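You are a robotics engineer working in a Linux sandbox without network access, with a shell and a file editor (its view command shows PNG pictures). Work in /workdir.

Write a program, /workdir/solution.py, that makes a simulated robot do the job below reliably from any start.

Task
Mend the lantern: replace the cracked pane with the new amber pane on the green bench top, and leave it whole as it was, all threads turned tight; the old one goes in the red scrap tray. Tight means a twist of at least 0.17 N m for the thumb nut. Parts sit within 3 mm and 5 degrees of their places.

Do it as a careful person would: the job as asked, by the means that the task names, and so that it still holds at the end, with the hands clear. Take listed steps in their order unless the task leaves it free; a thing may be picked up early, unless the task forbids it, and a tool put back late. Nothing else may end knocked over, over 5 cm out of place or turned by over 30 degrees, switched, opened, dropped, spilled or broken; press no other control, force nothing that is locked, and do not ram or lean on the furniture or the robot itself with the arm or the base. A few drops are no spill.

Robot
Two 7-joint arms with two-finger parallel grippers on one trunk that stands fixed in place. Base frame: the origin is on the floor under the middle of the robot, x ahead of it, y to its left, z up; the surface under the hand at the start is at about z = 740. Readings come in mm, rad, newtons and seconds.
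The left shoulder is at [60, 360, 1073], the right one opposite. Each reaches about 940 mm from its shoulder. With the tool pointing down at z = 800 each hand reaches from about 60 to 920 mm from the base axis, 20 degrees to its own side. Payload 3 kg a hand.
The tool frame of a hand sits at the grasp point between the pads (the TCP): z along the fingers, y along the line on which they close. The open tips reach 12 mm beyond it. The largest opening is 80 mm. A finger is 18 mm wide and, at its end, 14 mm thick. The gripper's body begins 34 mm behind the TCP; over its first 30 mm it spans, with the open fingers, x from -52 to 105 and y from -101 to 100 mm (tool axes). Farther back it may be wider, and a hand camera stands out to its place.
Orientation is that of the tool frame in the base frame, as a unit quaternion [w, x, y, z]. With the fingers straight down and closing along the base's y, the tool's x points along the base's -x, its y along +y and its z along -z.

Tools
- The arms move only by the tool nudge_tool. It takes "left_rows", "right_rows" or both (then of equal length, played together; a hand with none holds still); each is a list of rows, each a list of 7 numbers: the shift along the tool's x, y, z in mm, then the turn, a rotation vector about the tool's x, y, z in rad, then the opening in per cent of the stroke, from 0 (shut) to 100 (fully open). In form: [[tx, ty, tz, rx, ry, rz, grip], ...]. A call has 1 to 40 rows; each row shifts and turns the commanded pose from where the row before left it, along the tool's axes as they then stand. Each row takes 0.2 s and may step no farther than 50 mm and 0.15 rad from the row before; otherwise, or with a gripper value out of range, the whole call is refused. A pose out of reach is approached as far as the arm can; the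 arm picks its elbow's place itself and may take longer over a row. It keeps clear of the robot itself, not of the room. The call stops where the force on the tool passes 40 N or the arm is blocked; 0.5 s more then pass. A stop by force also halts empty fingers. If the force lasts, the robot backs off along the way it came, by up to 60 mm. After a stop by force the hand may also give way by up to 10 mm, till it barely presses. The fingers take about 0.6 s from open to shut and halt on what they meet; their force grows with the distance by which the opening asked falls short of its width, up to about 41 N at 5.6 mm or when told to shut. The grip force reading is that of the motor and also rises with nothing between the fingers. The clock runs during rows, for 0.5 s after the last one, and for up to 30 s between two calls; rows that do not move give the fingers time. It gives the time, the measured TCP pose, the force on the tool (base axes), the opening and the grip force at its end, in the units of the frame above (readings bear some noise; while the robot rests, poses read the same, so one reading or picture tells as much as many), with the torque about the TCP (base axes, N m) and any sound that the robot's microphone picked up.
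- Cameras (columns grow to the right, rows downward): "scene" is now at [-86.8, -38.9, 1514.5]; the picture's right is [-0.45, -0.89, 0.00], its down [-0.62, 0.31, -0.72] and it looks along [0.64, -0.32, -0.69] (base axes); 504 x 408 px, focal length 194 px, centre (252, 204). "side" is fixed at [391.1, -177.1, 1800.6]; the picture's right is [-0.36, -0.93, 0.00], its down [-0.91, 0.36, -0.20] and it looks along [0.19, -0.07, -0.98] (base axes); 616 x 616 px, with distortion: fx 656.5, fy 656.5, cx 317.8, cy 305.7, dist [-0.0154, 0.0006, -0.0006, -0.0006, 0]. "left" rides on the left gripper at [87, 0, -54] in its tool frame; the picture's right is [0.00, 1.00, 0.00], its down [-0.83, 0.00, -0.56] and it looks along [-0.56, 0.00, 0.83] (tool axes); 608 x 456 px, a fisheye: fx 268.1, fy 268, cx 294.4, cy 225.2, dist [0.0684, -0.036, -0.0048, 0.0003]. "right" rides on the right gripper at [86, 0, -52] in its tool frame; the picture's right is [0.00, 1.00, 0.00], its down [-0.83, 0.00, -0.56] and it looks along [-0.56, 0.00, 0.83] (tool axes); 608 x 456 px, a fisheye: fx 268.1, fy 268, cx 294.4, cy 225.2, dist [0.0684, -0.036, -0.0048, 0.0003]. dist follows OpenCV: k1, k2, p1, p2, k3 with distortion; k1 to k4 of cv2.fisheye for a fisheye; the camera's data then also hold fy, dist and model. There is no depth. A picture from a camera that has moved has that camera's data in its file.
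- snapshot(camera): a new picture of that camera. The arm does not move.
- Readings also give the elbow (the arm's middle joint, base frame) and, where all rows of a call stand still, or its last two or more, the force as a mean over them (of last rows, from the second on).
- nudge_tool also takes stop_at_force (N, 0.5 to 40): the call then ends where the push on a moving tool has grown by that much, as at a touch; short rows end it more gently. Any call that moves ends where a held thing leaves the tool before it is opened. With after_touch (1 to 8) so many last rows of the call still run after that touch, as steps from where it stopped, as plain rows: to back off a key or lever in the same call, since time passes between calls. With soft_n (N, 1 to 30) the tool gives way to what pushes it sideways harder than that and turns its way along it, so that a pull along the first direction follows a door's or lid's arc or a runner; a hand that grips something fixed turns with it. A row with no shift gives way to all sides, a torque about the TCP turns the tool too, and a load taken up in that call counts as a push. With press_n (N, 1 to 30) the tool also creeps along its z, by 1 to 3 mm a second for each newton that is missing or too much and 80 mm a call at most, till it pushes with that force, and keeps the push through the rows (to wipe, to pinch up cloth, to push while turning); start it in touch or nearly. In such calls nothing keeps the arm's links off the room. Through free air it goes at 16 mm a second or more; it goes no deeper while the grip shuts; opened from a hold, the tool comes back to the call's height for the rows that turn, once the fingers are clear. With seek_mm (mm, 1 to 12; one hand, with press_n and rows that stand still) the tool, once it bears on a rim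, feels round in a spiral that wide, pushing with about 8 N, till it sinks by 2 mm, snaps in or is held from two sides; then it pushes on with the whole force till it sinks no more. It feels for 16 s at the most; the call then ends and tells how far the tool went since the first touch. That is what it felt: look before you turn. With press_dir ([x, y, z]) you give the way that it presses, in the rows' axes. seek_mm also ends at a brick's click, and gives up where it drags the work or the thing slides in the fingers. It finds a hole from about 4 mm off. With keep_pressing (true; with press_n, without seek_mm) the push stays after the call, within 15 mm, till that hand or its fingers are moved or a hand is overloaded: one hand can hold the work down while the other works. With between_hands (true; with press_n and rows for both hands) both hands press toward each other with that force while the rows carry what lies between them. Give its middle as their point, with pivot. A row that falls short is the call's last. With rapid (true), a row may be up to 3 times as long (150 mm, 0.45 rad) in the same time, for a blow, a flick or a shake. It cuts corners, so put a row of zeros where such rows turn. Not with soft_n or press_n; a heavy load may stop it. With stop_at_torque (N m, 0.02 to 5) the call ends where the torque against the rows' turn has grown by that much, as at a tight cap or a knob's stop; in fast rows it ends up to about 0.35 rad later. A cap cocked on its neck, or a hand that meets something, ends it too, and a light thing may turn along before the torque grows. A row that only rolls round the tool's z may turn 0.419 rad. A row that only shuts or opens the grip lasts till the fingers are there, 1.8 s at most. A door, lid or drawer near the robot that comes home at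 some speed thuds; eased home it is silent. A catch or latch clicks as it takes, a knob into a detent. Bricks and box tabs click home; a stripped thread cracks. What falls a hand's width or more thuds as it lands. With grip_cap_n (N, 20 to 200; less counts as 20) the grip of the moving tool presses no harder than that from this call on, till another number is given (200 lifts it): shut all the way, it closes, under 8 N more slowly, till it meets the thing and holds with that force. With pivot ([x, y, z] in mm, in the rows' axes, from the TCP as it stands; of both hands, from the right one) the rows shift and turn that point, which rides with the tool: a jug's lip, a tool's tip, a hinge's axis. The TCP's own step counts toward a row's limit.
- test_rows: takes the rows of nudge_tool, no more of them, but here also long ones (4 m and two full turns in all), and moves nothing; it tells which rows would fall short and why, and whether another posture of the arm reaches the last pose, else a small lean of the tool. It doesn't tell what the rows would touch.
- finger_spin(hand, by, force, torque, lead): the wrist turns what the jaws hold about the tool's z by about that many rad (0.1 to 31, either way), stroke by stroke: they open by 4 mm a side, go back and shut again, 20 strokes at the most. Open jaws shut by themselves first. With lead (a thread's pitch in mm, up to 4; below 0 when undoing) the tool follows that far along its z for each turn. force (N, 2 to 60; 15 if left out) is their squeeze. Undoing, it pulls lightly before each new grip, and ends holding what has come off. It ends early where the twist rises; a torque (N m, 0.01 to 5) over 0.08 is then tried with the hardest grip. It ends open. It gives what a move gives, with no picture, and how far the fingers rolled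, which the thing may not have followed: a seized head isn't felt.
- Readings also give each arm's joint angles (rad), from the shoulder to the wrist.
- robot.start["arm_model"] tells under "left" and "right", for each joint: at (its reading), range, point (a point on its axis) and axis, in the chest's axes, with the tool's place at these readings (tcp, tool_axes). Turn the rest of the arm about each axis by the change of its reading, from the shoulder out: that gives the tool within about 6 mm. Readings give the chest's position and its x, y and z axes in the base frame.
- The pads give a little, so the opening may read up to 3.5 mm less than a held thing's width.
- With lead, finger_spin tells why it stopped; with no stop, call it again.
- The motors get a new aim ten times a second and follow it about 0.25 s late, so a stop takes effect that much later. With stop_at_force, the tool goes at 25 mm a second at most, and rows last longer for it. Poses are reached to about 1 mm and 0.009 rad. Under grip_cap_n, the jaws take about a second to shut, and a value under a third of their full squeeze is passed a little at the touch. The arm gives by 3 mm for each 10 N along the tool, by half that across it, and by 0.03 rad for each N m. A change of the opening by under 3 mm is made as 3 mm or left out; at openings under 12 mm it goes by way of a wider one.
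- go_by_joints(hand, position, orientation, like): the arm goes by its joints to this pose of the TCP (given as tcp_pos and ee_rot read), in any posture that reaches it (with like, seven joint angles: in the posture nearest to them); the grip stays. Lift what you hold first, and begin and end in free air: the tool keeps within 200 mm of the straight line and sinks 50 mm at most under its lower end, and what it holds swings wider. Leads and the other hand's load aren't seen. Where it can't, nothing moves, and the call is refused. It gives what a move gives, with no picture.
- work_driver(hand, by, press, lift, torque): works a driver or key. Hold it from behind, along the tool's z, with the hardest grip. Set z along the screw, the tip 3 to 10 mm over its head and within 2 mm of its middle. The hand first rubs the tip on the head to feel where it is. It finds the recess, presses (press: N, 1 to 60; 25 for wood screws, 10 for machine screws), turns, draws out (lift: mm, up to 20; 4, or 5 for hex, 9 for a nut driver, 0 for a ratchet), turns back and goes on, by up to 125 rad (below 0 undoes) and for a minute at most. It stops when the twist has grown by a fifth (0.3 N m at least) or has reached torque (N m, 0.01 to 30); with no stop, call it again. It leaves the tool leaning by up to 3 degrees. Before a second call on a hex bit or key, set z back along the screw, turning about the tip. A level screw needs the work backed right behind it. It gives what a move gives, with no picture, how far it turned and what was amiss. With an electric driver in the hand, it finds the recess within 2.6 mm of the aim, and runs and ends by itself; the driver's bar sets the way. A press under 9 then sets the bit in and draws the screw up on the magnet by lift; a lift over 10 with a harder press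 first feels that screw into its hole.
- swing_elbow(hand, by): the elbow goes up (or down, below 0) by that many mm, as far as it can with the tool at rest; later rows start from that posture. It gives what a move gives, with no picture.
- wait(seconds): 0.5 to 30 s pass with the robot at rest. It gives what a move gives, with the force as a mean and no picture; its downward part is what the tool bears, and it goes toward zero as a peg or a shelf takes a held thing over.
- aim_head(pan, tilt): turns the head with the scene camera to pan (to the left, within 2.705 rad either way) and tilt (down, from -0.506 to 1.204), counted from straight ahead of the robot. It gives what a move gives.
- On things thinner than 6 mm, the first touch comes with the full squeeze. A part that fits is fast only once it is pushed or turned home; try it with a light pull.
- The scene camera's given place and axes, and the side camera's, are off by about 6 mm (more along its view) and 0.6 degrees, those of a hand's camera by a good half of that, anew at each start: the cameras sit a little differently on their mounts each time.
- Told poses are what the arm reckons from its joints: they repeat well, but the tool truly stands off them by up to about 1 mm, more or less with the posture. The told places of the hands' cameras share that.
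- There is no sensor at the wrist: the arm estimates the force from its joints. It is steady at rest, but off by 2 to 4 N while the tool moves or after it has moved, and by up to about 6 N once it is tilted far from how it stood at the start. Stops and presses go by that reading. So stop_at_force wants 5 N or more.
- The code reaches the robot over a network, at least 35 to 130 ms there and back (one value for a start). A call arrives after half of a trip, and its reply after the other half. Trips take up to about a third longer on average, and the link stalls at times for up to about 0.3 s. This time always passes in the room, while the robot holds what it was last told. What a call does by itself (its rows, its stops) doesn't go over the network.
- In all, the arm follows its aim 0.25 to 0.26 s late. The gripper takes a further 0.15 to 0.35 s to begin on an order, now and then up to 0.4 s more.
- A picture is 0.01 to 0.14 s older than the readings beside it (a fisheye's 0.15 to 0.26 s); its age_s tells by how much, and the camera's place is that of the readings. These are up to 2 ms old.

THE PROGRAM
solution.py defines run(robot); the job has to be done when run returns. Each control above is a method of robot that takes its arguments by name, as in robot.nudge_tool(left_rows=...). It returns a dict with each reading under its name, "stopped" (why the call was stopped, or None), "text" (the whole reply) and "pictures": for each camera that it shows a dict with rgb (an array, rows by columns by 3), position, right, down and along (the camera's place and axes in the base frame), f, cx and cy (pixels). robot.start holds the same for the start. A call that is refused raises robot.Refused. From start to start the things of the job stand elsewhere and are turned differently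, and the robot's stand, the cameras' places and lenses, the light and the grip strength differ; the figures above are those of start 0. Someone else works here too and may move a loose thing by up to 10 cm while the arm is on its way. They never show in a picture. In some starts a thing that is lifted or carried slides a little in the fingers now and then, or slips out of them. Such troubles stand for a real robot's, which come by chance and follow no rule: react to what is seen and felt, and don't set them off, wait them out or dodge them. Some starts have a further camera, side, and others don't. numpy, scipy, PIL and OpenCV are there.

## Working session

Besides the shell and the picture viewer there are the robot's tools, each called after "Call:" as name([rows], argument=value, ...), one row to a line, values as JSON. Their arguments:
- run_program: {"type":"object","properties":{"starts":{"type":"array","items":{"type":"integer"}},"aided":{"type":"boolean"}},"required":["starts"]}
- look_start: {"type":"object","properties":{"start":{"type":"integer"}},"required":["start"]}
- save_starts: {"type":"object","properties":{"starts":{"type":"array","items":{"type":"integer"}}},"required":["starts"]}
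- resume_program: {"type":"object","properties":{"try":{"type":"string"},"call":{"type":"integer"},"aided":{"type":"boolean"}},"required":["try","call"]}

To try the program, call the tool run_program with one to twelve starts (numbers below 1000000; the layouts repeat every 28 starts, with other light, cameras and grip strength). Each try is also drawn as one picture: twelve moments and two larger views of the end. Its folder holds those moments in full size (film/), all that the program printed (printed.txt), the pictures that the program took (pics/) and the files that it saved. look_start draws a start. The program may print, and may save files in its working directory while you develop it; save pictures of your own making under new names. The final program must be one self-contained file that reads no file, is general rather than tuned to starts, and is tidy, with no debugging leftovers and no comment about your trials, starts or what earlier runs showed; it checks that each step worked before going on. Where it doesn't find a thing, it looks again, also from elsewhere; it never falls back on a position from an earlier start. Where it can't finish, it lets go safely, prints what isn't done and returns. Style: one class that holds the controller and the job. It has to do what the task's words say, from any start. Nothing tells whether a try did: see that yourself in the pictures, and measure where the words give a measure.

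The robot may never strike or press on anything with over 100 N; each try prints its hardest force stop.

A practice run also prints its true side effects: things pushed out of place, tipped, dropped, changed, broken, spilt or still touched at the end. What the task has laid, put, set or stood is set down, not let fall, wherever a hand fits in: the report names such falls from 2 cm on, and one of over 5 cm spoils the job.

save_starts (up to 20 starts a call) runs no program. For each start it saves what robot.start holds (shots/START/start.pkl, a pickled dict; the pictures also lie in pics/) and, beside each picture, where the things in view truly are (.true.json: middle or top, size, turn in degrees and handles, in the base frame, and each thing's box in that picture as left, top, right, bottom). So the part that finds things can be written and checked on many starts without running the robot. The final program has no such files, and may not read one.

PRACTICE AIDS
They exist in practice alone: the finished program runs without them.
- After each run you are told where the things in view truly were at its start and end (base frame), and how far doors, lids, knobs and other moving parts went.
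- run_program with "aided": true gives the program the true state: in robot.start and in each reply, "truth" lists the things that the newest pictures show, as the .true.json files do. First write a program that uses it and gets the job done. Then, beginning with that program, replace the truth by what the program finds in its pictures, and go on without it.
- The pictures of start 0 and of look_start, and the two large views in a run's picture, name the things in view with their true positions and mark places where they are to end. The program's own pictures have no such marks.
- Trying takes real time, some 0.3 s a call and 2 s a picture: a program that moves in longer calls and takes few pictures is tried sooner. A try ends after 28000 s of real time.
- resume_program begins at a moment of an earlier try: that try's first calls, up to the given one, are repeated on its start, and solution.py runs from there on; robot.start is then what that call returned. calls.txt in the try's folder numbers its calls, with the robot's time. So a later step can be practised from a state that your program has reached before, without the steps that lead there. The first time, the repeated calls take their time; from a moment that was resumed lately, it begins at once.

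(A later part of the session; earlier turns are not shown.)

```bash
cd /workdir; python sm.py 048 22
```

```text
start2 1#71:nut z749 e4.4 t89/85 q1.38 | 1#71:("a thumb nut lies where the fingers can't get round i 
start3 1#73:nut z751 e0.7 t0/0 q2.04 | 
    2#117:MADE nut 4 False best (0.55,0.13) TRUE [([554,-399,11],169,180),([435,-324,751],45,0)] | 
    2#125:MADE nut 4 False best (0.55,0.17) TRUE [([554,-399,11],169,180),([435,-324,751],45,0)] | 
    2#149:MADE nut 4 False best (0.67,0.17) TRUE [([554,-399,11],169,180),([435,-324,751],45,0)] | 
    2#165:MADE nut 4 False best (0.7,0.04) TRUE [([554,-399,11],169,180),([435,-324,751],45,0)] | 
    2#173:MADE nut 4 False best (0.12,-0.12) TRUE [([554,-399,11],169,180),([435,-324,751],45,0)] | 
    2#181:MADE nut 4 False best (0.49,0.15) TRUE [([554,-399,11],169,180),([435,-324,751],45,0)] | 2#197:nut z848 e138.3 t174/0 q1.1 | 2#197:("a thumb nut lies where the fingers can't get round i 
start4 4#139:frame z747 e0.9 t0/0 q1.83 | T0.30 L0.30 | 7#217:frame z846 e1.4 t0/0 q1.63 S | 8#240:roof z764 e0.9 t0/0 q1.63 | 9#283:nut z876 e2.0 t3/0 q1.69 | T0.00 L0.05 | 10#413:nut z751 e0.4 t177/180 q1.69 | T2.70 L0.48 | 10#460:nut z752 e0.9 t84/85 q2.04 | T1.90 L0.47 | 10#482:nut z752 e1.8 t81/85 q1.61 | T0.90 L0.51 | 10#523:nut z752 e1.1 t91/90 q2.02 | T1.75 L0.23 | 10#555:nut z751 e1.1 t87/85 q1.77 | T1.75 L0.26 | 10#587:nut z751 e1.2 t86/85 q1.92 | T1.69 L0.21 | 10#619:nut z751 e1.2 t88/85 q1.94 | 10#619:("a thumb nut can't be stood up") put_on set_right 20
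start7 
    1#81:MADE nut 4 False best (0.6,0.08) TRUE [([416,-89,871],-131,0),([-221,-1345,11],-22,180)] | 
    1#89:MADE nut 4 False best (0.55,0.16) TRUE [([416,-89,871],-131,0),([-221,-1345,11],-22,180)] | 
    1#105:MADE nut 4 False best (0.51,0.04) TRUE [([416,-89,871],-131,0),([-221,-1345,11],-22,180)] | 1#113:nut z870 e1.0 t3/0 q0.95 | T0.00 L0.05 | 1#119:STOP40 | 1#119:('the arm met something on its way') take_off set_righ | 1#120:STOP49 
start10 3#168:roof z764 e0.8 t0/0 q1.71 | 4#192:frame z747 e0.9 t0/0 q1.86 | T0.45 L0.45 | 7#267:frame z747 e1.1 t0/0 q1.82 | 9#324:nut z751 e0.6 t0/0 q2.06 | 10#445:nut z751 e0.8 t0/0 q1.65 | T0.58 L0.58 | 10#478:nut z751 e1.7 t0/0 q1.87 
start12 1#73:nut z877 e0.9 t3/0 q1.53 | T0.00 L0.06 | 2#129:nut z876 e0.9 t2/0 q1.62 | T0.00 L0.04 | 3#166:roof z887 e1.0 t10/10 q1.59 | T0.00 L0.18 | 4#203:frame z747 e0.2 t0/0 q1.7 | T0.30 L0.30 | 7#291:frame z747 e0.6 t0/0 q1.71 | 10#456:nut z871 e0.4 t3/0 q1.64 | T0.00 L0.05 11
start29 3#122:roof z890 e1.0 t10/10 q1.71 | T0.00 L0.18 | 4#159:frame z747 e0.6 t0/0 q1.84 | 7#224:frame z798 e0.8 t59/59 q1.44 | T0.20 L0.83 | 7#255:frame z747 e0.1 t0/0 q1.78 | 8#296:roof z877 e0.9 t0/0 q1.66 S | 10#419:nut z751 e0.4 t0/0 q2.03 
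start37 2#107:nut z751 e0.4 t0/0 q2.0 | 3#132:roof z764 e0.9 t0/0 q1.53 | 4#156:frame z774 e0.9 t27/153 q1.76 | T0.00 L0.46 | T0.55 L0.55 | 7#250:frame z747 e3.1 t0/178 q1.84 | 7#268:frame z747 e3.1 t0/178 q1.83 | 7#286:frame z747 e3.1 t0/178 q1.85 | 7#304:frame z747 e3.1 t0/178 q1.84 | 7#322:frame z747 e3.1 t0/178 q1.85 | 7#340:frame z747 e3.1 t0/178 q1.83 | 7#358:frame z747 e3.1 t0/178 q1.83 | 7#358:("the frame can't be grasped") put_on pick_up take 13
```

```bash
cd /workdir && ls && wc -l src/*.py core.py && cat src/d_job.py
```

```text
__pycache__
build.sh
core.py
dev.py
drop.py
dv.py
e1.py
e10.py
e11.py
e12.py
e13.py
e14.py
e15.py
e16.py
e17.py
e2.py
e3.py
e4.py
e5.py
e6.py
e7.py
e8.py
e9.py
ed.py
fallback_044.py
fits.py
harness.py
layouts.py
lg.sh
mont.py
mv.py
my
pics
runs
see.py
shots
show.py
sm.py
solution.py
src
src_035
start0
stub.py
summ.py
t1.py
t10.py
t11.py
t12.py
t13.py
t14.py
t15.py
t16.py
t17.py
t18.py
t19.py
t2.py
t20.py
t21.py
t22.py
t23.py
t24.py
t3.py
t30.py
t31.py
t32.py
t33.py
t34.py
t35.py
t36.py
t37.py
t38.py
t39.py
t4.py
t40.py
t5.py
t6.py
t7.py
t8.py
t9.py
tw.py
tw2.py
xlib.py
xp.py
   101 src/a_geometry.py
    78 src/b_models.py
   395 src/c_vision.py
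   283 src/d_job.py
   270 src/e_job.py
   444 src/f_job.py
  1571 core.py
  3142 total


# ---------------------------------------------------------------------------------- the job

ROLLS = (-3.63, 2.05)  # what the last joint can do, counted from where the camera faces the shoulder
EASY_ROLLS = (-3.1, 1.6)  # what it can do wherever the elbow is
STRETCH = (250.0, 716.0)  # how far the wrist may be from the shoulder
GIVE = 0.35  # how far the arm yields along the tool for each newton
PITCH, THREAD = 1.0, 6.0  # a nut's rise per turn, and how far it is screwed on
NUT_GRIP = 15.5  # the height of the TCP over a nut's underside
TIGHT = 0.17  # N m
PULL = 0.1  # the last of a nut's way goes in turns this short
QUARTERS = np.arange(4) * np.pi / 2
MOUNT_PLAY = (4, 4, 8, 0.01, 0.01, 0.01)

MAX_LEAN = 0.87  # how far the hand may lean from straight down
ALL_ROUND = np.arange(0, 2 * np.pi, 0.25)


def tipped(grasps, tips):
    """The grasps turned about the line on which the fingers close; above 0 the camera's side goes up."""
    return [G @ pose(turn=(0, tip, 0)) for G in grasps for tip in tips]


def ever_more_tipped(grasps):
    """Lists of the grasps tipped ever farther; less so toward the camera, which would meet the bench."""
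    return [tipped(grasps, (tip, -0.65 * tip)) for tip in np.arange(0, 3.6, 0.1)]


def across_bar(sides, y, z, places):
    """Grasps from above across a bar that runs along x, at these places on it."""
    return [upright(0, 0, 0, side) @ tool_down((x, y, z), yaw) for side in sides for x in places for yaw in (0, np.pi)]


def stud_holes(*heights):
    return [((x, y, z), np.sign(x * y)) for x in (-WALL, WALL) for y in (-WALL, WALL) for z in heights]


def turned_about(point, turn):
    return pose(point, turn) @ pose(np.negative(point))


# What is known of each kind of part:
#   width, opening: how wide it is where it is held, and how far the fingers open to go round it
#   depth: how far it rises before it is free of its seat
#   period, flip: the turns after which it looks the same; mimic: the one after which it nearly does
#   marks, holes: the pattern that it is sought by, and its spots with a hole (1) or without (-1)
#   grasps: the tool's usual poses on it
#   awkward, rises: lists of further ones, the better first, and how much higher the fingers may be set
KINDS = {
    "nut": dict(solids=NUT, width=24.0, opening=36.0, depth=8.0,
                period=0.25, flip=np.eye(4), mimic=turned_about((0, 0, 12), (np.pi, 0, 0)),
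                marks=top_marks(NUT[:1], 0), holes=[((0, 0, 0), 1), ((0, 0, 22), -1)],
                grasps=[tool_down((0, 0, NUT_GRIP), yaw) for yaw in ALL_ROUND],
                awkward=ever_more_tipped([tool_down((0, 0, 14.5), yaw) for yaw in ALL_ROUND]), rises=(0, 5, 10)),
    "roof": dict(solids=ROOF, width=27.0, opening=50.0, depth=20.0,
                 period=np.pi / 2, flip=np.eye(4), mimic=upright(0, 0, 0, np.pi / 2),
                 marks=top_marks(ROOF[:1], 0), holes=stud_holes(6),
                 grasps=[tool_down((0, 0, 42), yaw) for yaw in QUARTERS],
                 awkward=ever_more_tipped([tool_down((0, 0, 42), yaw) for yaw in ALL_ROUND]), rises=(0, 5)),
    "frame": dict(solids=FRAME, width=24.0, opening=42.0, depth=34.0,
                  period=np.pi / 2, flip=turned_about((0, 0, 7), unit(np.array([1, 1, 0])) * np.pi),
                  mimic=upright(0, 0, 0, np.pi / 2), marks=top_marks(FRAME, 0), holes=stud_holes(0, 14),
                  grasps=across_bar(QUARTERS, -WALL, 14, [0]),
                  awkward=ever_more_tipped(across_bar(QUARTERS, -WALL, 13, (-20, 0, 20))), rises=(0, 4)),
    "pane": dict(solids=PANE, width=5.0, opening=22.0, depth=88.0,
                 period=np.pi, flip=turned_about(PANE[0].middle, (np.pi, 0, 0)),
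                 mimic=turned_about(PANE[0].middle, (0, np.pi / 2, 0)), marks=top_marks(PANE + RACK, -8), holes=[],
                 grasps=across_bar([0], 0, PANE_TOP - 8, [0]),
                 awkward=[tipped(across_bar([0], 0, PANE_TOP - 10, (-33, -22, -12, 12, 22, 33)), np.arange(-0.85, 0.86, 0.05))],
                 rises=(0,)),
}


def new_part(kind, name, home=None):
    """A part that is seated at home, its pose in the lantern, or else is at T: stood there, or fallen."""
    return Record(**KINDS[kind], kind=kind, name=name, home=home, seated=home is not None, fallen=False, T=None, spot=None)


class Slipped(RuntimeError):
    """The held part has left the fingers."""


class LanternMender:
    def __init__(self, robot):
        self.robot, self.state = robot, robot.start
        self.use("right")
        self.mount = np.eye(4)  # where the hand's camera truly sits, from where it is told to
        self.held, self.hold = None, None  # the part in the hand, and its pose in the tool frame
        self.nuts = [new_part("nut", "a thumb nut", upright(x, y, SEAT["nut"], 0)) for x, y in STUDS]
        self.roof = new_part("roof", "the roof", upright(0, 0, SEAT["roof"], 0))
        self.frame = new_part("frame", "the frame", upright(0, 0, SEAT["frame"], 0))
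        self.panes = [new_part("pane", "a pane", upright(0, 0, 0, yaw) @ pose((0, -WALL, SEAT["pane"])))
                      for yaw in QUARTERS]
        self.new_pane = new_part("pane", "the new pane")
        self.new_pane.solids = PANE + RACK  # till it is lifted, the two are sought as one
        self.parts = [*self.nuts, self.roof, self.frame, *self.panes, self.new_pane]
        self.lantern = thing(BODY, None, kind="lantern", name="the lantern", period=np.pi)
        self.tray = thing(TRAY, None, kind="tray", name="the scrap tray", period=np.pi,
                          marks=top_marks([solid("red", (-85, 85), (-75, 75), (0, 25))], 0))
        self.rack, self.fixtures = thing(RACK, None), []
        self.old_pane = self.bench = self.cells = self.bare = self.leeway = None
        self.assemble()

    # ------------------------------------------------------------------------------ the arm

    def use(self, hand):
        self.hand, self.side = hand, 1 if hand == "right" else -1
        self.shoulder = np.add(self.robot.start["chest position"], self.robot.start["arm_model"][hand]["point"][0])
        self.aim, self.opening = self.tool(), min(80.0, self.read("gripper_width"))

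    def read(self, name):
        return self.state[f"{self.hand}_{name}"]

    def tool(self):
        w, x, y, z = self.read("ee_rot")
        return pose(self.read("tcp_pos"), Rotation.from_quat([x, y, z, w]).as_rotvec())

    def rows(self, poses, openings):
        """The rows that lead from the present aim through these poses, as the tools' argument."""
        rows = [[*(inverse(A) @ B)[:3, 3], *turn_between(A, B), opening / 0.8]
                for A, B, opening in zip([self.aim, *poses], poses, openings)]
        return {f"{self.hand}_rows": np.round(rows, 6).tolist()}

    def play(self, poses, openings=None, **options):
        """Run one row for each pose, with these openings or the present one. True if nothing stopped them."""
        openings = openings or [self.opening] * len(poses)
        for first in range(0, len(poses), 40):
            last = min(first + 40, len(poses))
            self.state = self.robot.nudge_tool(**self.rows(poses[first:last], openings[first:last]), **options)
            self.aim, self.opening = poses[last - 1], openings[last - 1]
            if self.state["stopped"] or "seek_mm" in options:
                self.aim = self.tool()
            if "press_n" in options and not self.state["stopped"]:
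                self.aim = at_height(self.aim, self.tool()[2, 3] - GIVE * options["press_n"])
            if self.held and self.read("gripper_width") < self.held.width - 3.6:
                raise Slipped(f"{self.held.name} slipped out of the fingers")
            if self.state["stopped"]:
                return False
        return True

    def set_opening(self, width):
        self.play([self.aim], [width])

    def heed_reading(self):
        """In free air, take half of what the tool lacks of its aim for a lasting error."""
        self.aim = self.aim @ pose((inverse(self.aim) @ self.tool())[:3, 3] / 2, turn_between(self.aim, self.tool()) / 2)

    def wrist(self, T):
        out = T[:3, 3] - self.shoulder
        return T[:3, 3] - 207 * T[:3, 2] - 88 * unit(out - T[:3, 2] * (out @ T[:3, 2]))

    def yaw_for(self, place, roll):
        return bearing(place - self.shoulder) + np.pi - self.side * roll

    def attitude(self, T):
        """The hand's lean from straight down, as a rotation vector, and the roll of its last joint."""
        lean = unit(np.cross(-UP, T[:3, 2])) * lean_of(T)
        roll = self.side * (self.yaw_for(T[:3, 3], 0) - yaw_of(pose(turn=-lean) @ T))
        return lean, wrapped(roll - np.mean(ROLLS)) + np.mean(ROLLS)

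    def stretch(self, T):
        return np.linalg.norm(self.wrist(T) - self.shoulder)

    def reaches(self, T):
        """Whether the arm gets there. Far out, the elbow has no choice and the whole roll can be used."""
        least, most = ROLLS if self.stretch(T) > 550 else EASY_ROLLS
        return lean_of(T) < MAX_LEAN and STRETCH[0] < self.stretch(T) < STRETCH[1] and least <= self.attitude(T)[1] <= most

    def can_follow(self, goal):
        """Whether the robot says that the arm can go from where it is to goal. Asked for leaning poses only."""
        if lean_of(goal) < 0.2:
            return True
        poses = self.line(self.aim, goal)
        poses = poses[::-(len(poses) // 40 + 1)][::-1]
        return "fall short" not in self.robot.test_rows(**self.rows(poses, [self.opening] * len(poses)))["text"]

    def line(self, A, B, step=40.0):
        """The poses of a straight move, rolling the way that the last joint can follow."""
        ends = []
        for T in (A, B):
            lean, roll = self.attitude(T)
            ends.append(np.array([*T[:3, 3], *lean, self.yaw_for(T[:3, 3], roll)]))
        change = ends[1] - ends[0]
        count = max(np.linalg.norm(change[:3]) / step, (np.linalg.norm(change[3:6]) + abs(change[6])) / 0.14)
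        return [pose(s[:3], s[3:6]) @ tool_down((0, 0, 0), s[6]) for s in np.linspace(*ends, int(count) + 2)[1:]]

    def move(self, goal, step=40.0, rest=0, **options):
        return self.play(self.line(self.aim, goal, step) + [goal] * rest, **options)

    def align(self, goal):
        """Go exactly to a pose close by, through free air."""
        for _ in range(3):
            self.move(goal, step=15, rest=1)
            self.heed_reading()
            if gap(self.tool(), goal) < 0.7:
                break

    def descend(self, goal, step=2.0):
        """Go gently down to goal, or till the hand bears on something. Tells how far it stays above."""
        for _ in range(6):
            before = self.tool()[2, 3]
            if self.move(goal, step, stop_at_force=6) or not goal[2, 3] + 2 < self.tool()[2, 3] < before - 1:
                break
        return self.tool()[2, 3] - goal[2, 3]

    # ------------------------------------------------------------------------ finding a way

    def assemble(self):
        """Bring the lantern's model, and the pattern it is sought by, up to date with its parts."""
        def solids(parts, count=None):
            return [s for part in parts if part.seated for s in moved(part.solids[:count], part.home)]

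        self.lantern.solids = BODY + solids(self.parts)
        topmost = (solids([self.roof, *self.nuts], 1) or solids([self.frame])
                   or BODY[:1] + POSTS + solids(self.parts))
        self.lantern.marks = top_marks(topmost)

    def where(self, part):
        return self.lantern.T @ part.home if part.seated else part.T

    def parked(self, part):
        return not part.seated and part.T[2, 3] < BENCH + 4 and tilt_of(part.T) < 0.1

    def things(self, but=None):
        """All that is known to stand on the bench."""
        loose = [part for part in self.parts if not part.seated and part is not self.held]
        return [item for item in (self.lantern, self.tray, self.rack, *self.fixtures, *loose)
                if item is not but and item.T is not None]

    def rooms(self, poses, width=None, things=None):
        """For each pose of the tool, how far hand and forearm stay off the things and the bench.
        With width, the fingers at that opening count too, and so does the part that they hold."""
        things = self.things() if things is None else things
        moving = [thing(HAND, np.eye(4))]
        if width is not None:
            moving += [thing(fingers(width), np.eye(4))] + ([thing(self.held.solids, self.hold)] if self.held else [])
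        fixed, own = outline(things), outline(moving)
        for T in poses:
            points, theirs = carry_points(T, own), carry_points(inverse(T), fixed)
            forearm = self.wrist(T) + np.outer(np.arange(0, 300, 20), unit(self.shoulder - self.wrist(T)))
            yield min(points[:, 2].min() - BENCH, *(distance_to(item, theirs).min() for item in moving),
                      *(distance_to(item, points).min() for item in things),
                      *(distance_to(item, forearm).min() - 60 for item in things))

    def route(self, goal):
        """The poses of the lowest way to goal that keeps clear of everything, if there is one."""
        start = self.aim
        margin = min(20, *self.rooms([start, goal], self.opening)) - 1.5
        routes = [[start, goal]] if gap(start, goal) < 40 else []
        for first, back in ((0, 0), (0, 100), (100, 100)):
            for level in BENCH + np.arange(80, 420, 30):
                leave, arrive = (at_height(T, max(level, T[2, 3], goal[2, 3])) for T in (start, goal))
                ways = ((leave, first), (leave, back), (arrive, back), (arrive, first))
                routes.append([start, *(shifted(T, by * heading(bearing(self.shoulder - T[:3, 3]))) for T, by in ways), goal])
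        for route in routes:
            legs = [(A, B) for A, B in zip(route, route[1:]) if not np.allclose(A, B)]
            probes = [T for leg in legs for T in self.line(*leg, step=20)]
            if (all(STRETCH[0] - 25 < self.stretch(T) < STRETCH[1] + 4 for T in probes)
                    and all(room > margin for room in self.rooms(probes, self.opening))):
                return [T for A, B in legs for T in self.line(A, B) + [B]] + [goal] * 3
        return None

    def follow(self, route):
        """Run along the route. True if the tool got to its end."""
        if not self.play(route):
            raise RuntimeError("the arm met something on its way")
        lack = inverse(self.tool()) @ route[-1]
        if np.linalg.norm(lack[:3, 3]) > 8 or np.linalg.norm(turn_between(self.tool(), route[-1])) > 0.05:
            self.aim = self.tool()
            return False
        self.heed_reading()
        return True

    def travel(self, goal):
        route = self.route(goal)
        if route is None or not self.follow(route):
            raise RuntimeError("the arm can't get to where it has to go")

    def usable(self, poses, margin=15.0, width=None):
        """Those of the poses that are in reach and leave the hand this much room."""
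        poses = [T for T in poses if self.reaches(T)]
        return [T for T, room in zip(poses, self.rooms(poses, width)) if room > margin]
```

```bash
cd /workdir && cat src/e_job.py
```

```text
    def best_of(self, options, margin=2.5):
        """The key of the option whose tool poses are all in reach, with most room and least strain."""
        options = [(key, poses) for key, poses in options if all(map(self.reaches, poses))]
        rooms = self.rooms([T for _, poses in options for T in poses])
        ranked = []
        for key, poses in options:
            room = min([next(rooms) for _ in poses])
            strain = max(3 * abs(self.attitude(T)[1]) + 40 * lean_of(T) + 0.5 * max(0, self.stretch(T) - 690) for T in poses)
            if room > margin:
                ranked.append((strain - min(room, 20) + 0.01 * len(ranked), key, poses))
        ranked.sort(key=lambda entry: entry[0])
        return next((key for _, key, poses in ranked[:12] if all(map(self.can_follow, poses))), None)

    def carry_pose(self, T, period, margin=2.5, lie=np.eye(4)):
        """The tool's pose that has the held part at T, or turned from there by some periods."""
        poses = [T @ upright(0, 0, 0, yaw) @ lie @ inverse(self.hold) for yaw in np.arange(0, 6.28, period)]
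        return self.best_of([(tool, [tool, raised(tool, 60)]) for tool in poses], margin)

    # ------------------------------------------------------------------------------ looking

    def view_of(self, picture):
        hidden_by = [thing(PALM + fingers(self.read("gripper_width")), self.tool())]
        if self.held:
            hidden_by.append(thing(self.held.solids, self.tool() @ self.hold))
        return make_view(picture, self.mount, hidden_by)

    def look(self):
        return self.view_of(self.robot.snapshot(camera=self.hand)["pictures"][self.hand])

    def tour(self, places):
        """The views from those of the places to which there is a way, one by one."""
        for route in filter(None, map(self.route, places)):
            self.follow(route)
            yield self.look()

    def refit(self, item, views, **options):
        """Correct the item's pose by these views. False if it isn't there."""
        found = fit(item, views, self.things(but=item), **options)
        if found.share > 0.4 and found.count > 25:
            item.T = found.T
            return True
        return False

    def guesses(self, item, views, around, radius):
        """Where these views may show the item upright, around a point at the height of its foot."""
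        first = -item.period / 2 + (0 if item.T is None else yaw_of(item.T))
        places = search(views, item.marks, around, radius, first + np.arange(0, item.period, 0.1), self.things(but=item))
        return [T for score, T in places if score > 0.6 * places[0][0] > 0.12]

    def best_fit(self, item, views, guesses, **options):
        """The best of the fits that begin at these poses, leaving out those onto a twin of the item."""
        others = self.things(but=item)
        twins = [self.where(nut) for nut in self.nuts if nut is not item and nut.solids is item.solids]
        fits = [fit(thing(item.solids, T), views, others, **options) for T in guesses]
        return max((found for found in fits if found.count > 15 and all(gap(found.T, T) > 20 for T in twins)),
                   key=lambda found: found.share * found.count, default=Record(share=0.0, count=0))

    def pick_out(self, item, views, around, radius, **options):
        """Give the item the pose in which these views show it. False if they don't."""
        found = self.best_fit(item, views, self.guesses(item, views, around, radius), **options)
        if found.share > 0.35:
            item.T = found.T
        return found.share > 0.35

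    def lookouts(self, place, height):
        """Poses at this height, or higher if need be, from which the camera sees a place from each side."""
        aside = (170, -170) if self.held and self.held.kind in ("roof", "frame") else (0, 100, -100)
        for roll in (0, 1.4, -1.5, -2.9):
            above = tool_down((*place[:2], BENCH + height), self.yaw_for(place, roll))
            poses = [above @ pose((back, across, -up)) for up in (0, 60, 120) for back in (30, 120) for across in aside]
            yield from self.usable(poses, width=self.opening)[:1]

    def find(self, item, last):
        """Look for a thing that is no longer at the place last: all round there, and then farther off."""
        for around in (last, *(last + 250 * heading(yaw) for yaw in QUARTERS)):
            views, foot = list(self.tour(self.lookouts(around, 300))), np.array([*around[:2], BENCH])
            if views and (self.track_down(item, views, foot) if item.kind in KINDS else self.pick_out(item, views, foot, 330)):
                return
        raise RuntimeError(f"{item.name} can't be found")

    def track_down(self, part, views, around):
        """Have a close look at what may be a stray part in these views. True once its pose is known."""
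        part.solids, part.T = KINDS[part.kind]["solids"], None
        self.refit(self.lantern, views, reaches=(12, 8, 5, 3, 2, 2))
        for place in sightings(views, part.solids, [self.bench, *self.things()], around):
            close = list(self.tour(self.lookouts(place, place[2] - BENCH + 80 + size_of(part.solids) / 2)))
            if len(close) > 1 and self.make_out(part, close, place):
                return True
        return False

    def make_out(self, part, views, place):
        """Give a part that may have come to rest in any way the pose in which these views show it."""
        others, (points, weights) = self.things(), probes(part.solids)
        guesses = [self.lantern.T @ part.home, *tumbled_poses(views, part.solids, [self.bench, *others], place)]
        fits = [fit(thing(part.solids, T), views, others, LOOSE) for guess in guesses for T in (guess, guess @ part.mimic)]
        votes = tally(views, part.solids, [self.bench, *others], np.array([carry_points(found.T, points) for found in fits]))
        likely = [(vote + found.share + hole_evidence(views, thing(part.solids, found.T), part.holes, others), found.T)
                  for vote, found in zip(votes @ weights, fits) if vote > 0.1 and found.share > max(0.25, 0.7 - vote)]
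        if not likely:
            return False
        T = max(likely, key=lambda entry: entry[0])[1]
        T = max(T, T @ part.flip, key=lambda T: T[2, 2])
        off = inverse(self.lantern.T @ part.home) @ T
        part.T = T
        part.seated = (part.kind != "nut" and np.linalg.norm(off[:3, 3]) < 2.5
                       and tilt_of(off) + abs(wrapped(yaw_of(off), np.pi)) < 0.08)
        part.fallen = not part.seated and (part.kind == "pane" or not self.parked(part))
        if self.parked(part):
            part.T = at_height(levelled(T), BENCH)
        self.assemble()
        return True

    def locate(self, item, view=None):
        """Fix a thing's pose from where the hand is. True if it was still about where it had been."""
        last, views = item.T, [view or self.look()]
        found = fit(item, views, self.things(but=item))
        if found.share < 0.55:
            elsewhere = self.best_fit(item, views, self.guesses(item, views, last[:3, 3], 120))
            found = max(found, elsewhere, key=lambda other: other.share)
        if found.share < 0.4 or found.count < 25:
            self.find(item, last[:3, 3])
            return False
        item.T = found.T
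        return gap(item.T, last) < 6 and abs(turn_between(item.T, last)[2]) < 0.1

    def check_hold(self, view):
        """See how the part sits in the fingers: as it was grasped, unless it has clearly slid down."""
        tool, bare = self.tool(), Record(**{**vars(view), "hidden_by": view.hidden_by[:1]})
        part = view.hidden_by[1]
        if self.held.kind == "pane":  # it is seen edge-on, which tells too little
            return
        stiff = self.held.kind != "nut"
        found = fit(part, [bare], self.things(), (1.5, 0.3, 0.5, *np.multiply(stiff, (0.008, 0.01, 0.02))), (5, 3, 2, 2), tool)
        slid = max((fit(thing(part.solids, raised(part.T, -by)), [bare], self.things(),
                        (2, 0.3, 2, *np.multiply(stiff, (0.03, 0.05, 0.02))), (8, 5, 3, 2, 2), tool)
                    for by in (0, 4, 8, 12)), key=lambda other: other.share)
        found = slid if slid.share > found.share + 0.15 else found
        if found.share > 0.35:
            part.T, self.hold = found.T, inverse(tool) @ found.T

    def tray_holds_pane(self):
        """Whether a good part of a pane shows on the floor of the tray."""
        floor = carry_points(self.tray.T, level_grid(9 * UP, 18, CELL))
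        if any((plan_view(view, "amber", floor, [self.tray]) > 0).sum() * CELL ** 2 > 0.4 * 93 * PANE_TOP
               for view in self.tour(self.lookouts(self.tray.T[:3, 3], 200))):
            self.fixtures.append(thing(SCRAP, self.tray.T))
            return True
        return False

    def find_lantern(self):
        """Find the lantern with either hand's camera, and take the nearer arm for the job."""
        for lookout in (None, (450, 150, 0), (550, 350, 0), (450, 150, -2.9)):
            seen = []
            for hand in ("left", "right"):
                self.use(hand)
                if lookout:
                    place = np.array([lookout[0], -self.side * lookout[1], BENCH + 410])
                    self.move(at_height(self.aim, place[2]))
                    self.move(tool_down(place, self.yaw_for(place, lookout[2])), rest=4)
                around = np.array([self.aim[0, 3] + 100, self.aim[1, 3], BENCH])
                seen += search([self.look()], self.lantern.marks, around, 400, np.arange(0, np.pi, 0.1), step=4, count=1)
            score, T = max(seen, key=lambda entry: entry[0])
            if score > 0.4:
                self.lantern.T = T
                break
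        else:
            raise RuntimeError("the lantern can't be found")
        for hand in ("right", "left") if T[1, 3] > 0 else ("left", "right"):
            self.use(hand)
            self.opening = 80.0
            self.move(at_height(self.aim, BENCH + 400))
            if (hand == "left") != (T[1, 3] > 0):
                self.move(tool_down((300, -430 * self.side, BENCH + 410), np.pi))

    def survey_bench(self):
        """From high up, find the leaflet, the tray, the new pane and where the bench is bare."""
        middle = self.lantern.T[:3, 3]
        views = []
        for roll, shift in ((0, (90, -200)), (0, (90, 200)), (0, (30, 0)), (-2.9, (0, 0))):
            self.move(tool_down(middle + 370 * UP, self.yaw_for(middle, roll)) @ pose((*shift, 0)), rest=4)
            views.append(self.look())
        if not self.pick_out(self.lantern, views[2:], middle, 150, reaches=(8, 5, 3, 3), mount_play=MOUNT_PLAY):
            raise RuntimeError("the lantern can't be found")
        self.mount_camera(views[2], views)
        facing = bearing(middle) - np.pi / 2
        (score, T), = search(views, leaflet_marks(), middle, 400, facing + np.arange(-1.6, 1.6, 0.05), [self.lantern], 4, 1)
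        if score > 0.4:
            (_, T), = search(views, leaflet_marks(), T[:3, 3], 20, yaw_of(T) + np.arange(-0.08, 0.08, 0.015), [self.lantern], 2, 1)
            self.fixtures = [thing(BOARD, T @ board) for board in BOARDS]
        return views

    def mount_camera(self, fitted, views):
        self.mount = inverse(fitted.told) @ fitted.T
        for view in views:
            view.T = view.told @ self.mount

    def pick_out_around(self, item, views, height):
        """Find a thing on the bench near the lantern; if these views don't show it, in new ones."""
        middle = self.lantern.T[:3, 3]
        around = middle + height * UP
        if self.pick_out(item, views, around, 450):
            return
        for yaw in np.arange(0, 2 * np.pi, np.pi / 3):
            views = list(self.tour(self.lookouts(around + 200 * heading(yaw), 360)))
            if views and self.pick_out(item, views, around + 200 * heading(yaw), 300):
                return
        raise RuntimeError(f"{item.name} can't be found")

    def take_stock(self):
        self.find_lantern()
        high = self.survey_bench()
        close = self.calibrate()
        self.mount_camera(close[0], high)
        self.pick_out_around(self.tray, high, 0)
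        self.pick_out_around(self.new_pane, high, 8)
        self.rack.T, self.lantern.period = self.new_pane.T, np.pi / 2  # no thing is ever turned round far
        self.map_bare_bench(high + close)
        self.spot_crack(close)
        self.plan_parking()

    def map_bare_bench(self, views):
        """Note where any of the views shows bare bench, and that a wall rises from its back edge."""
        self.cells = level_grid(self.lantern.T[:3, 3], 150, CELL)
        seen = np.max([plan_view(view, "bench", self.cells) for view in views], 0) > 0.5
        self.bare = cv2.morphologyEx(seen.astype(np.uint8), cv2.MORPH_CLOSE, np.ones((3, 3)))
        middle, sides, angle = cv2.minAreaRect(self.cells[cv2.erode(self.bare, np.ones((7, 7))) > 0][:, :2].astype(np.float32))
        back = heading(np.radians(angle) + np.pi / 2 * (sides[0] > sides[1]))
        back *= np.sign(back[:2] @ middle)
        depth, length = np.sort(sides) / 2 + 3 * CELL
        self.bench = thing([solid("bench", (-length, length), (-depth, depth), (-30, 0))],
                           upright(*middle, BENCH, bearing(back) - np.pi / 2))
        self.fixtures.append(thing(ROOM_WALL, self.bench.T @ pose((0, depth, 0))))

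    def side_lookouts(self):
        """For each pane a pose, if there is one, from which the camera sees it from outside."""
        middle, places = self.lantern.T[:3, 3], []
        for pane in self.panes:
            outward = bearing(self.where(pane)[:3, 3] - middle)
            poses = [tool_down(middle + 170 * UP + far * heading(outward + aside), outward + turn) @ pose((-87, 0, 0))
                     for far in (217, 185, 155) for aside in (0, 0.4, -0.4) for turn in (0, 0.45, -0.45, 0.9, -0.9)]
            places += self.usable(poses, width=self.opening)[:1]
        return places

    def spot_crack(self, views):
        """Take as the old pane the one that shows pale lines, or else the only one that can't be seen."""
        shares = np.array([max(crack_share(view, self.where(pane), [self.lantern]) for view in views)
                           for pane in self.panes])
        second, most = np.sort(shares)[-2:]
        if most > 0.1 and most > 2 * second:
            self.old_pane = self.panes[shares.argmax()]
        elif most < 0.06 and (shares < 0).sum() == 1:
            self.old_pane = self.panes[shares.argmin()]
        else:
            raise RuntimeError("it isn't clear which pane is cracked")
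        self.old_pane.name, self.new_pane.home = "the cracked pane", self.old_pane.home

    def calibrate(self):
        """Look at the lantern from all round, which also tells how the camera sits on the hand."""
        for _ in range(3):
            middle = self.lantern.T[:3, 3]
            above = [tool_down(middle + height * UP, self.yaw_for(middle, roll))
                     for height, roll in ((280, -3.0), (200, -2.9), (200, -1.5), (200, 1.3))]
            places = self.usable(above, width=self.opening) + self.side_lookouts()
            views = list(self.tour(sorted(places, key=lambda T: self.attitude(T)[1])))
            if (self.refit(self.lantern, views, reaches=(12, 8, 8, 5, 3, 2, 2), mount_play=MOUNT_PLAY)
                    and all(fit(self.lantern, [view], play=(0.1, 0.1, 0, 0, 0, 0), reaches=(2,)).share > 0.35 for view in views)):
                return views
            self.find(self.lantern, middle)
        raise RuntimeError("the lantern can't be made out")
```

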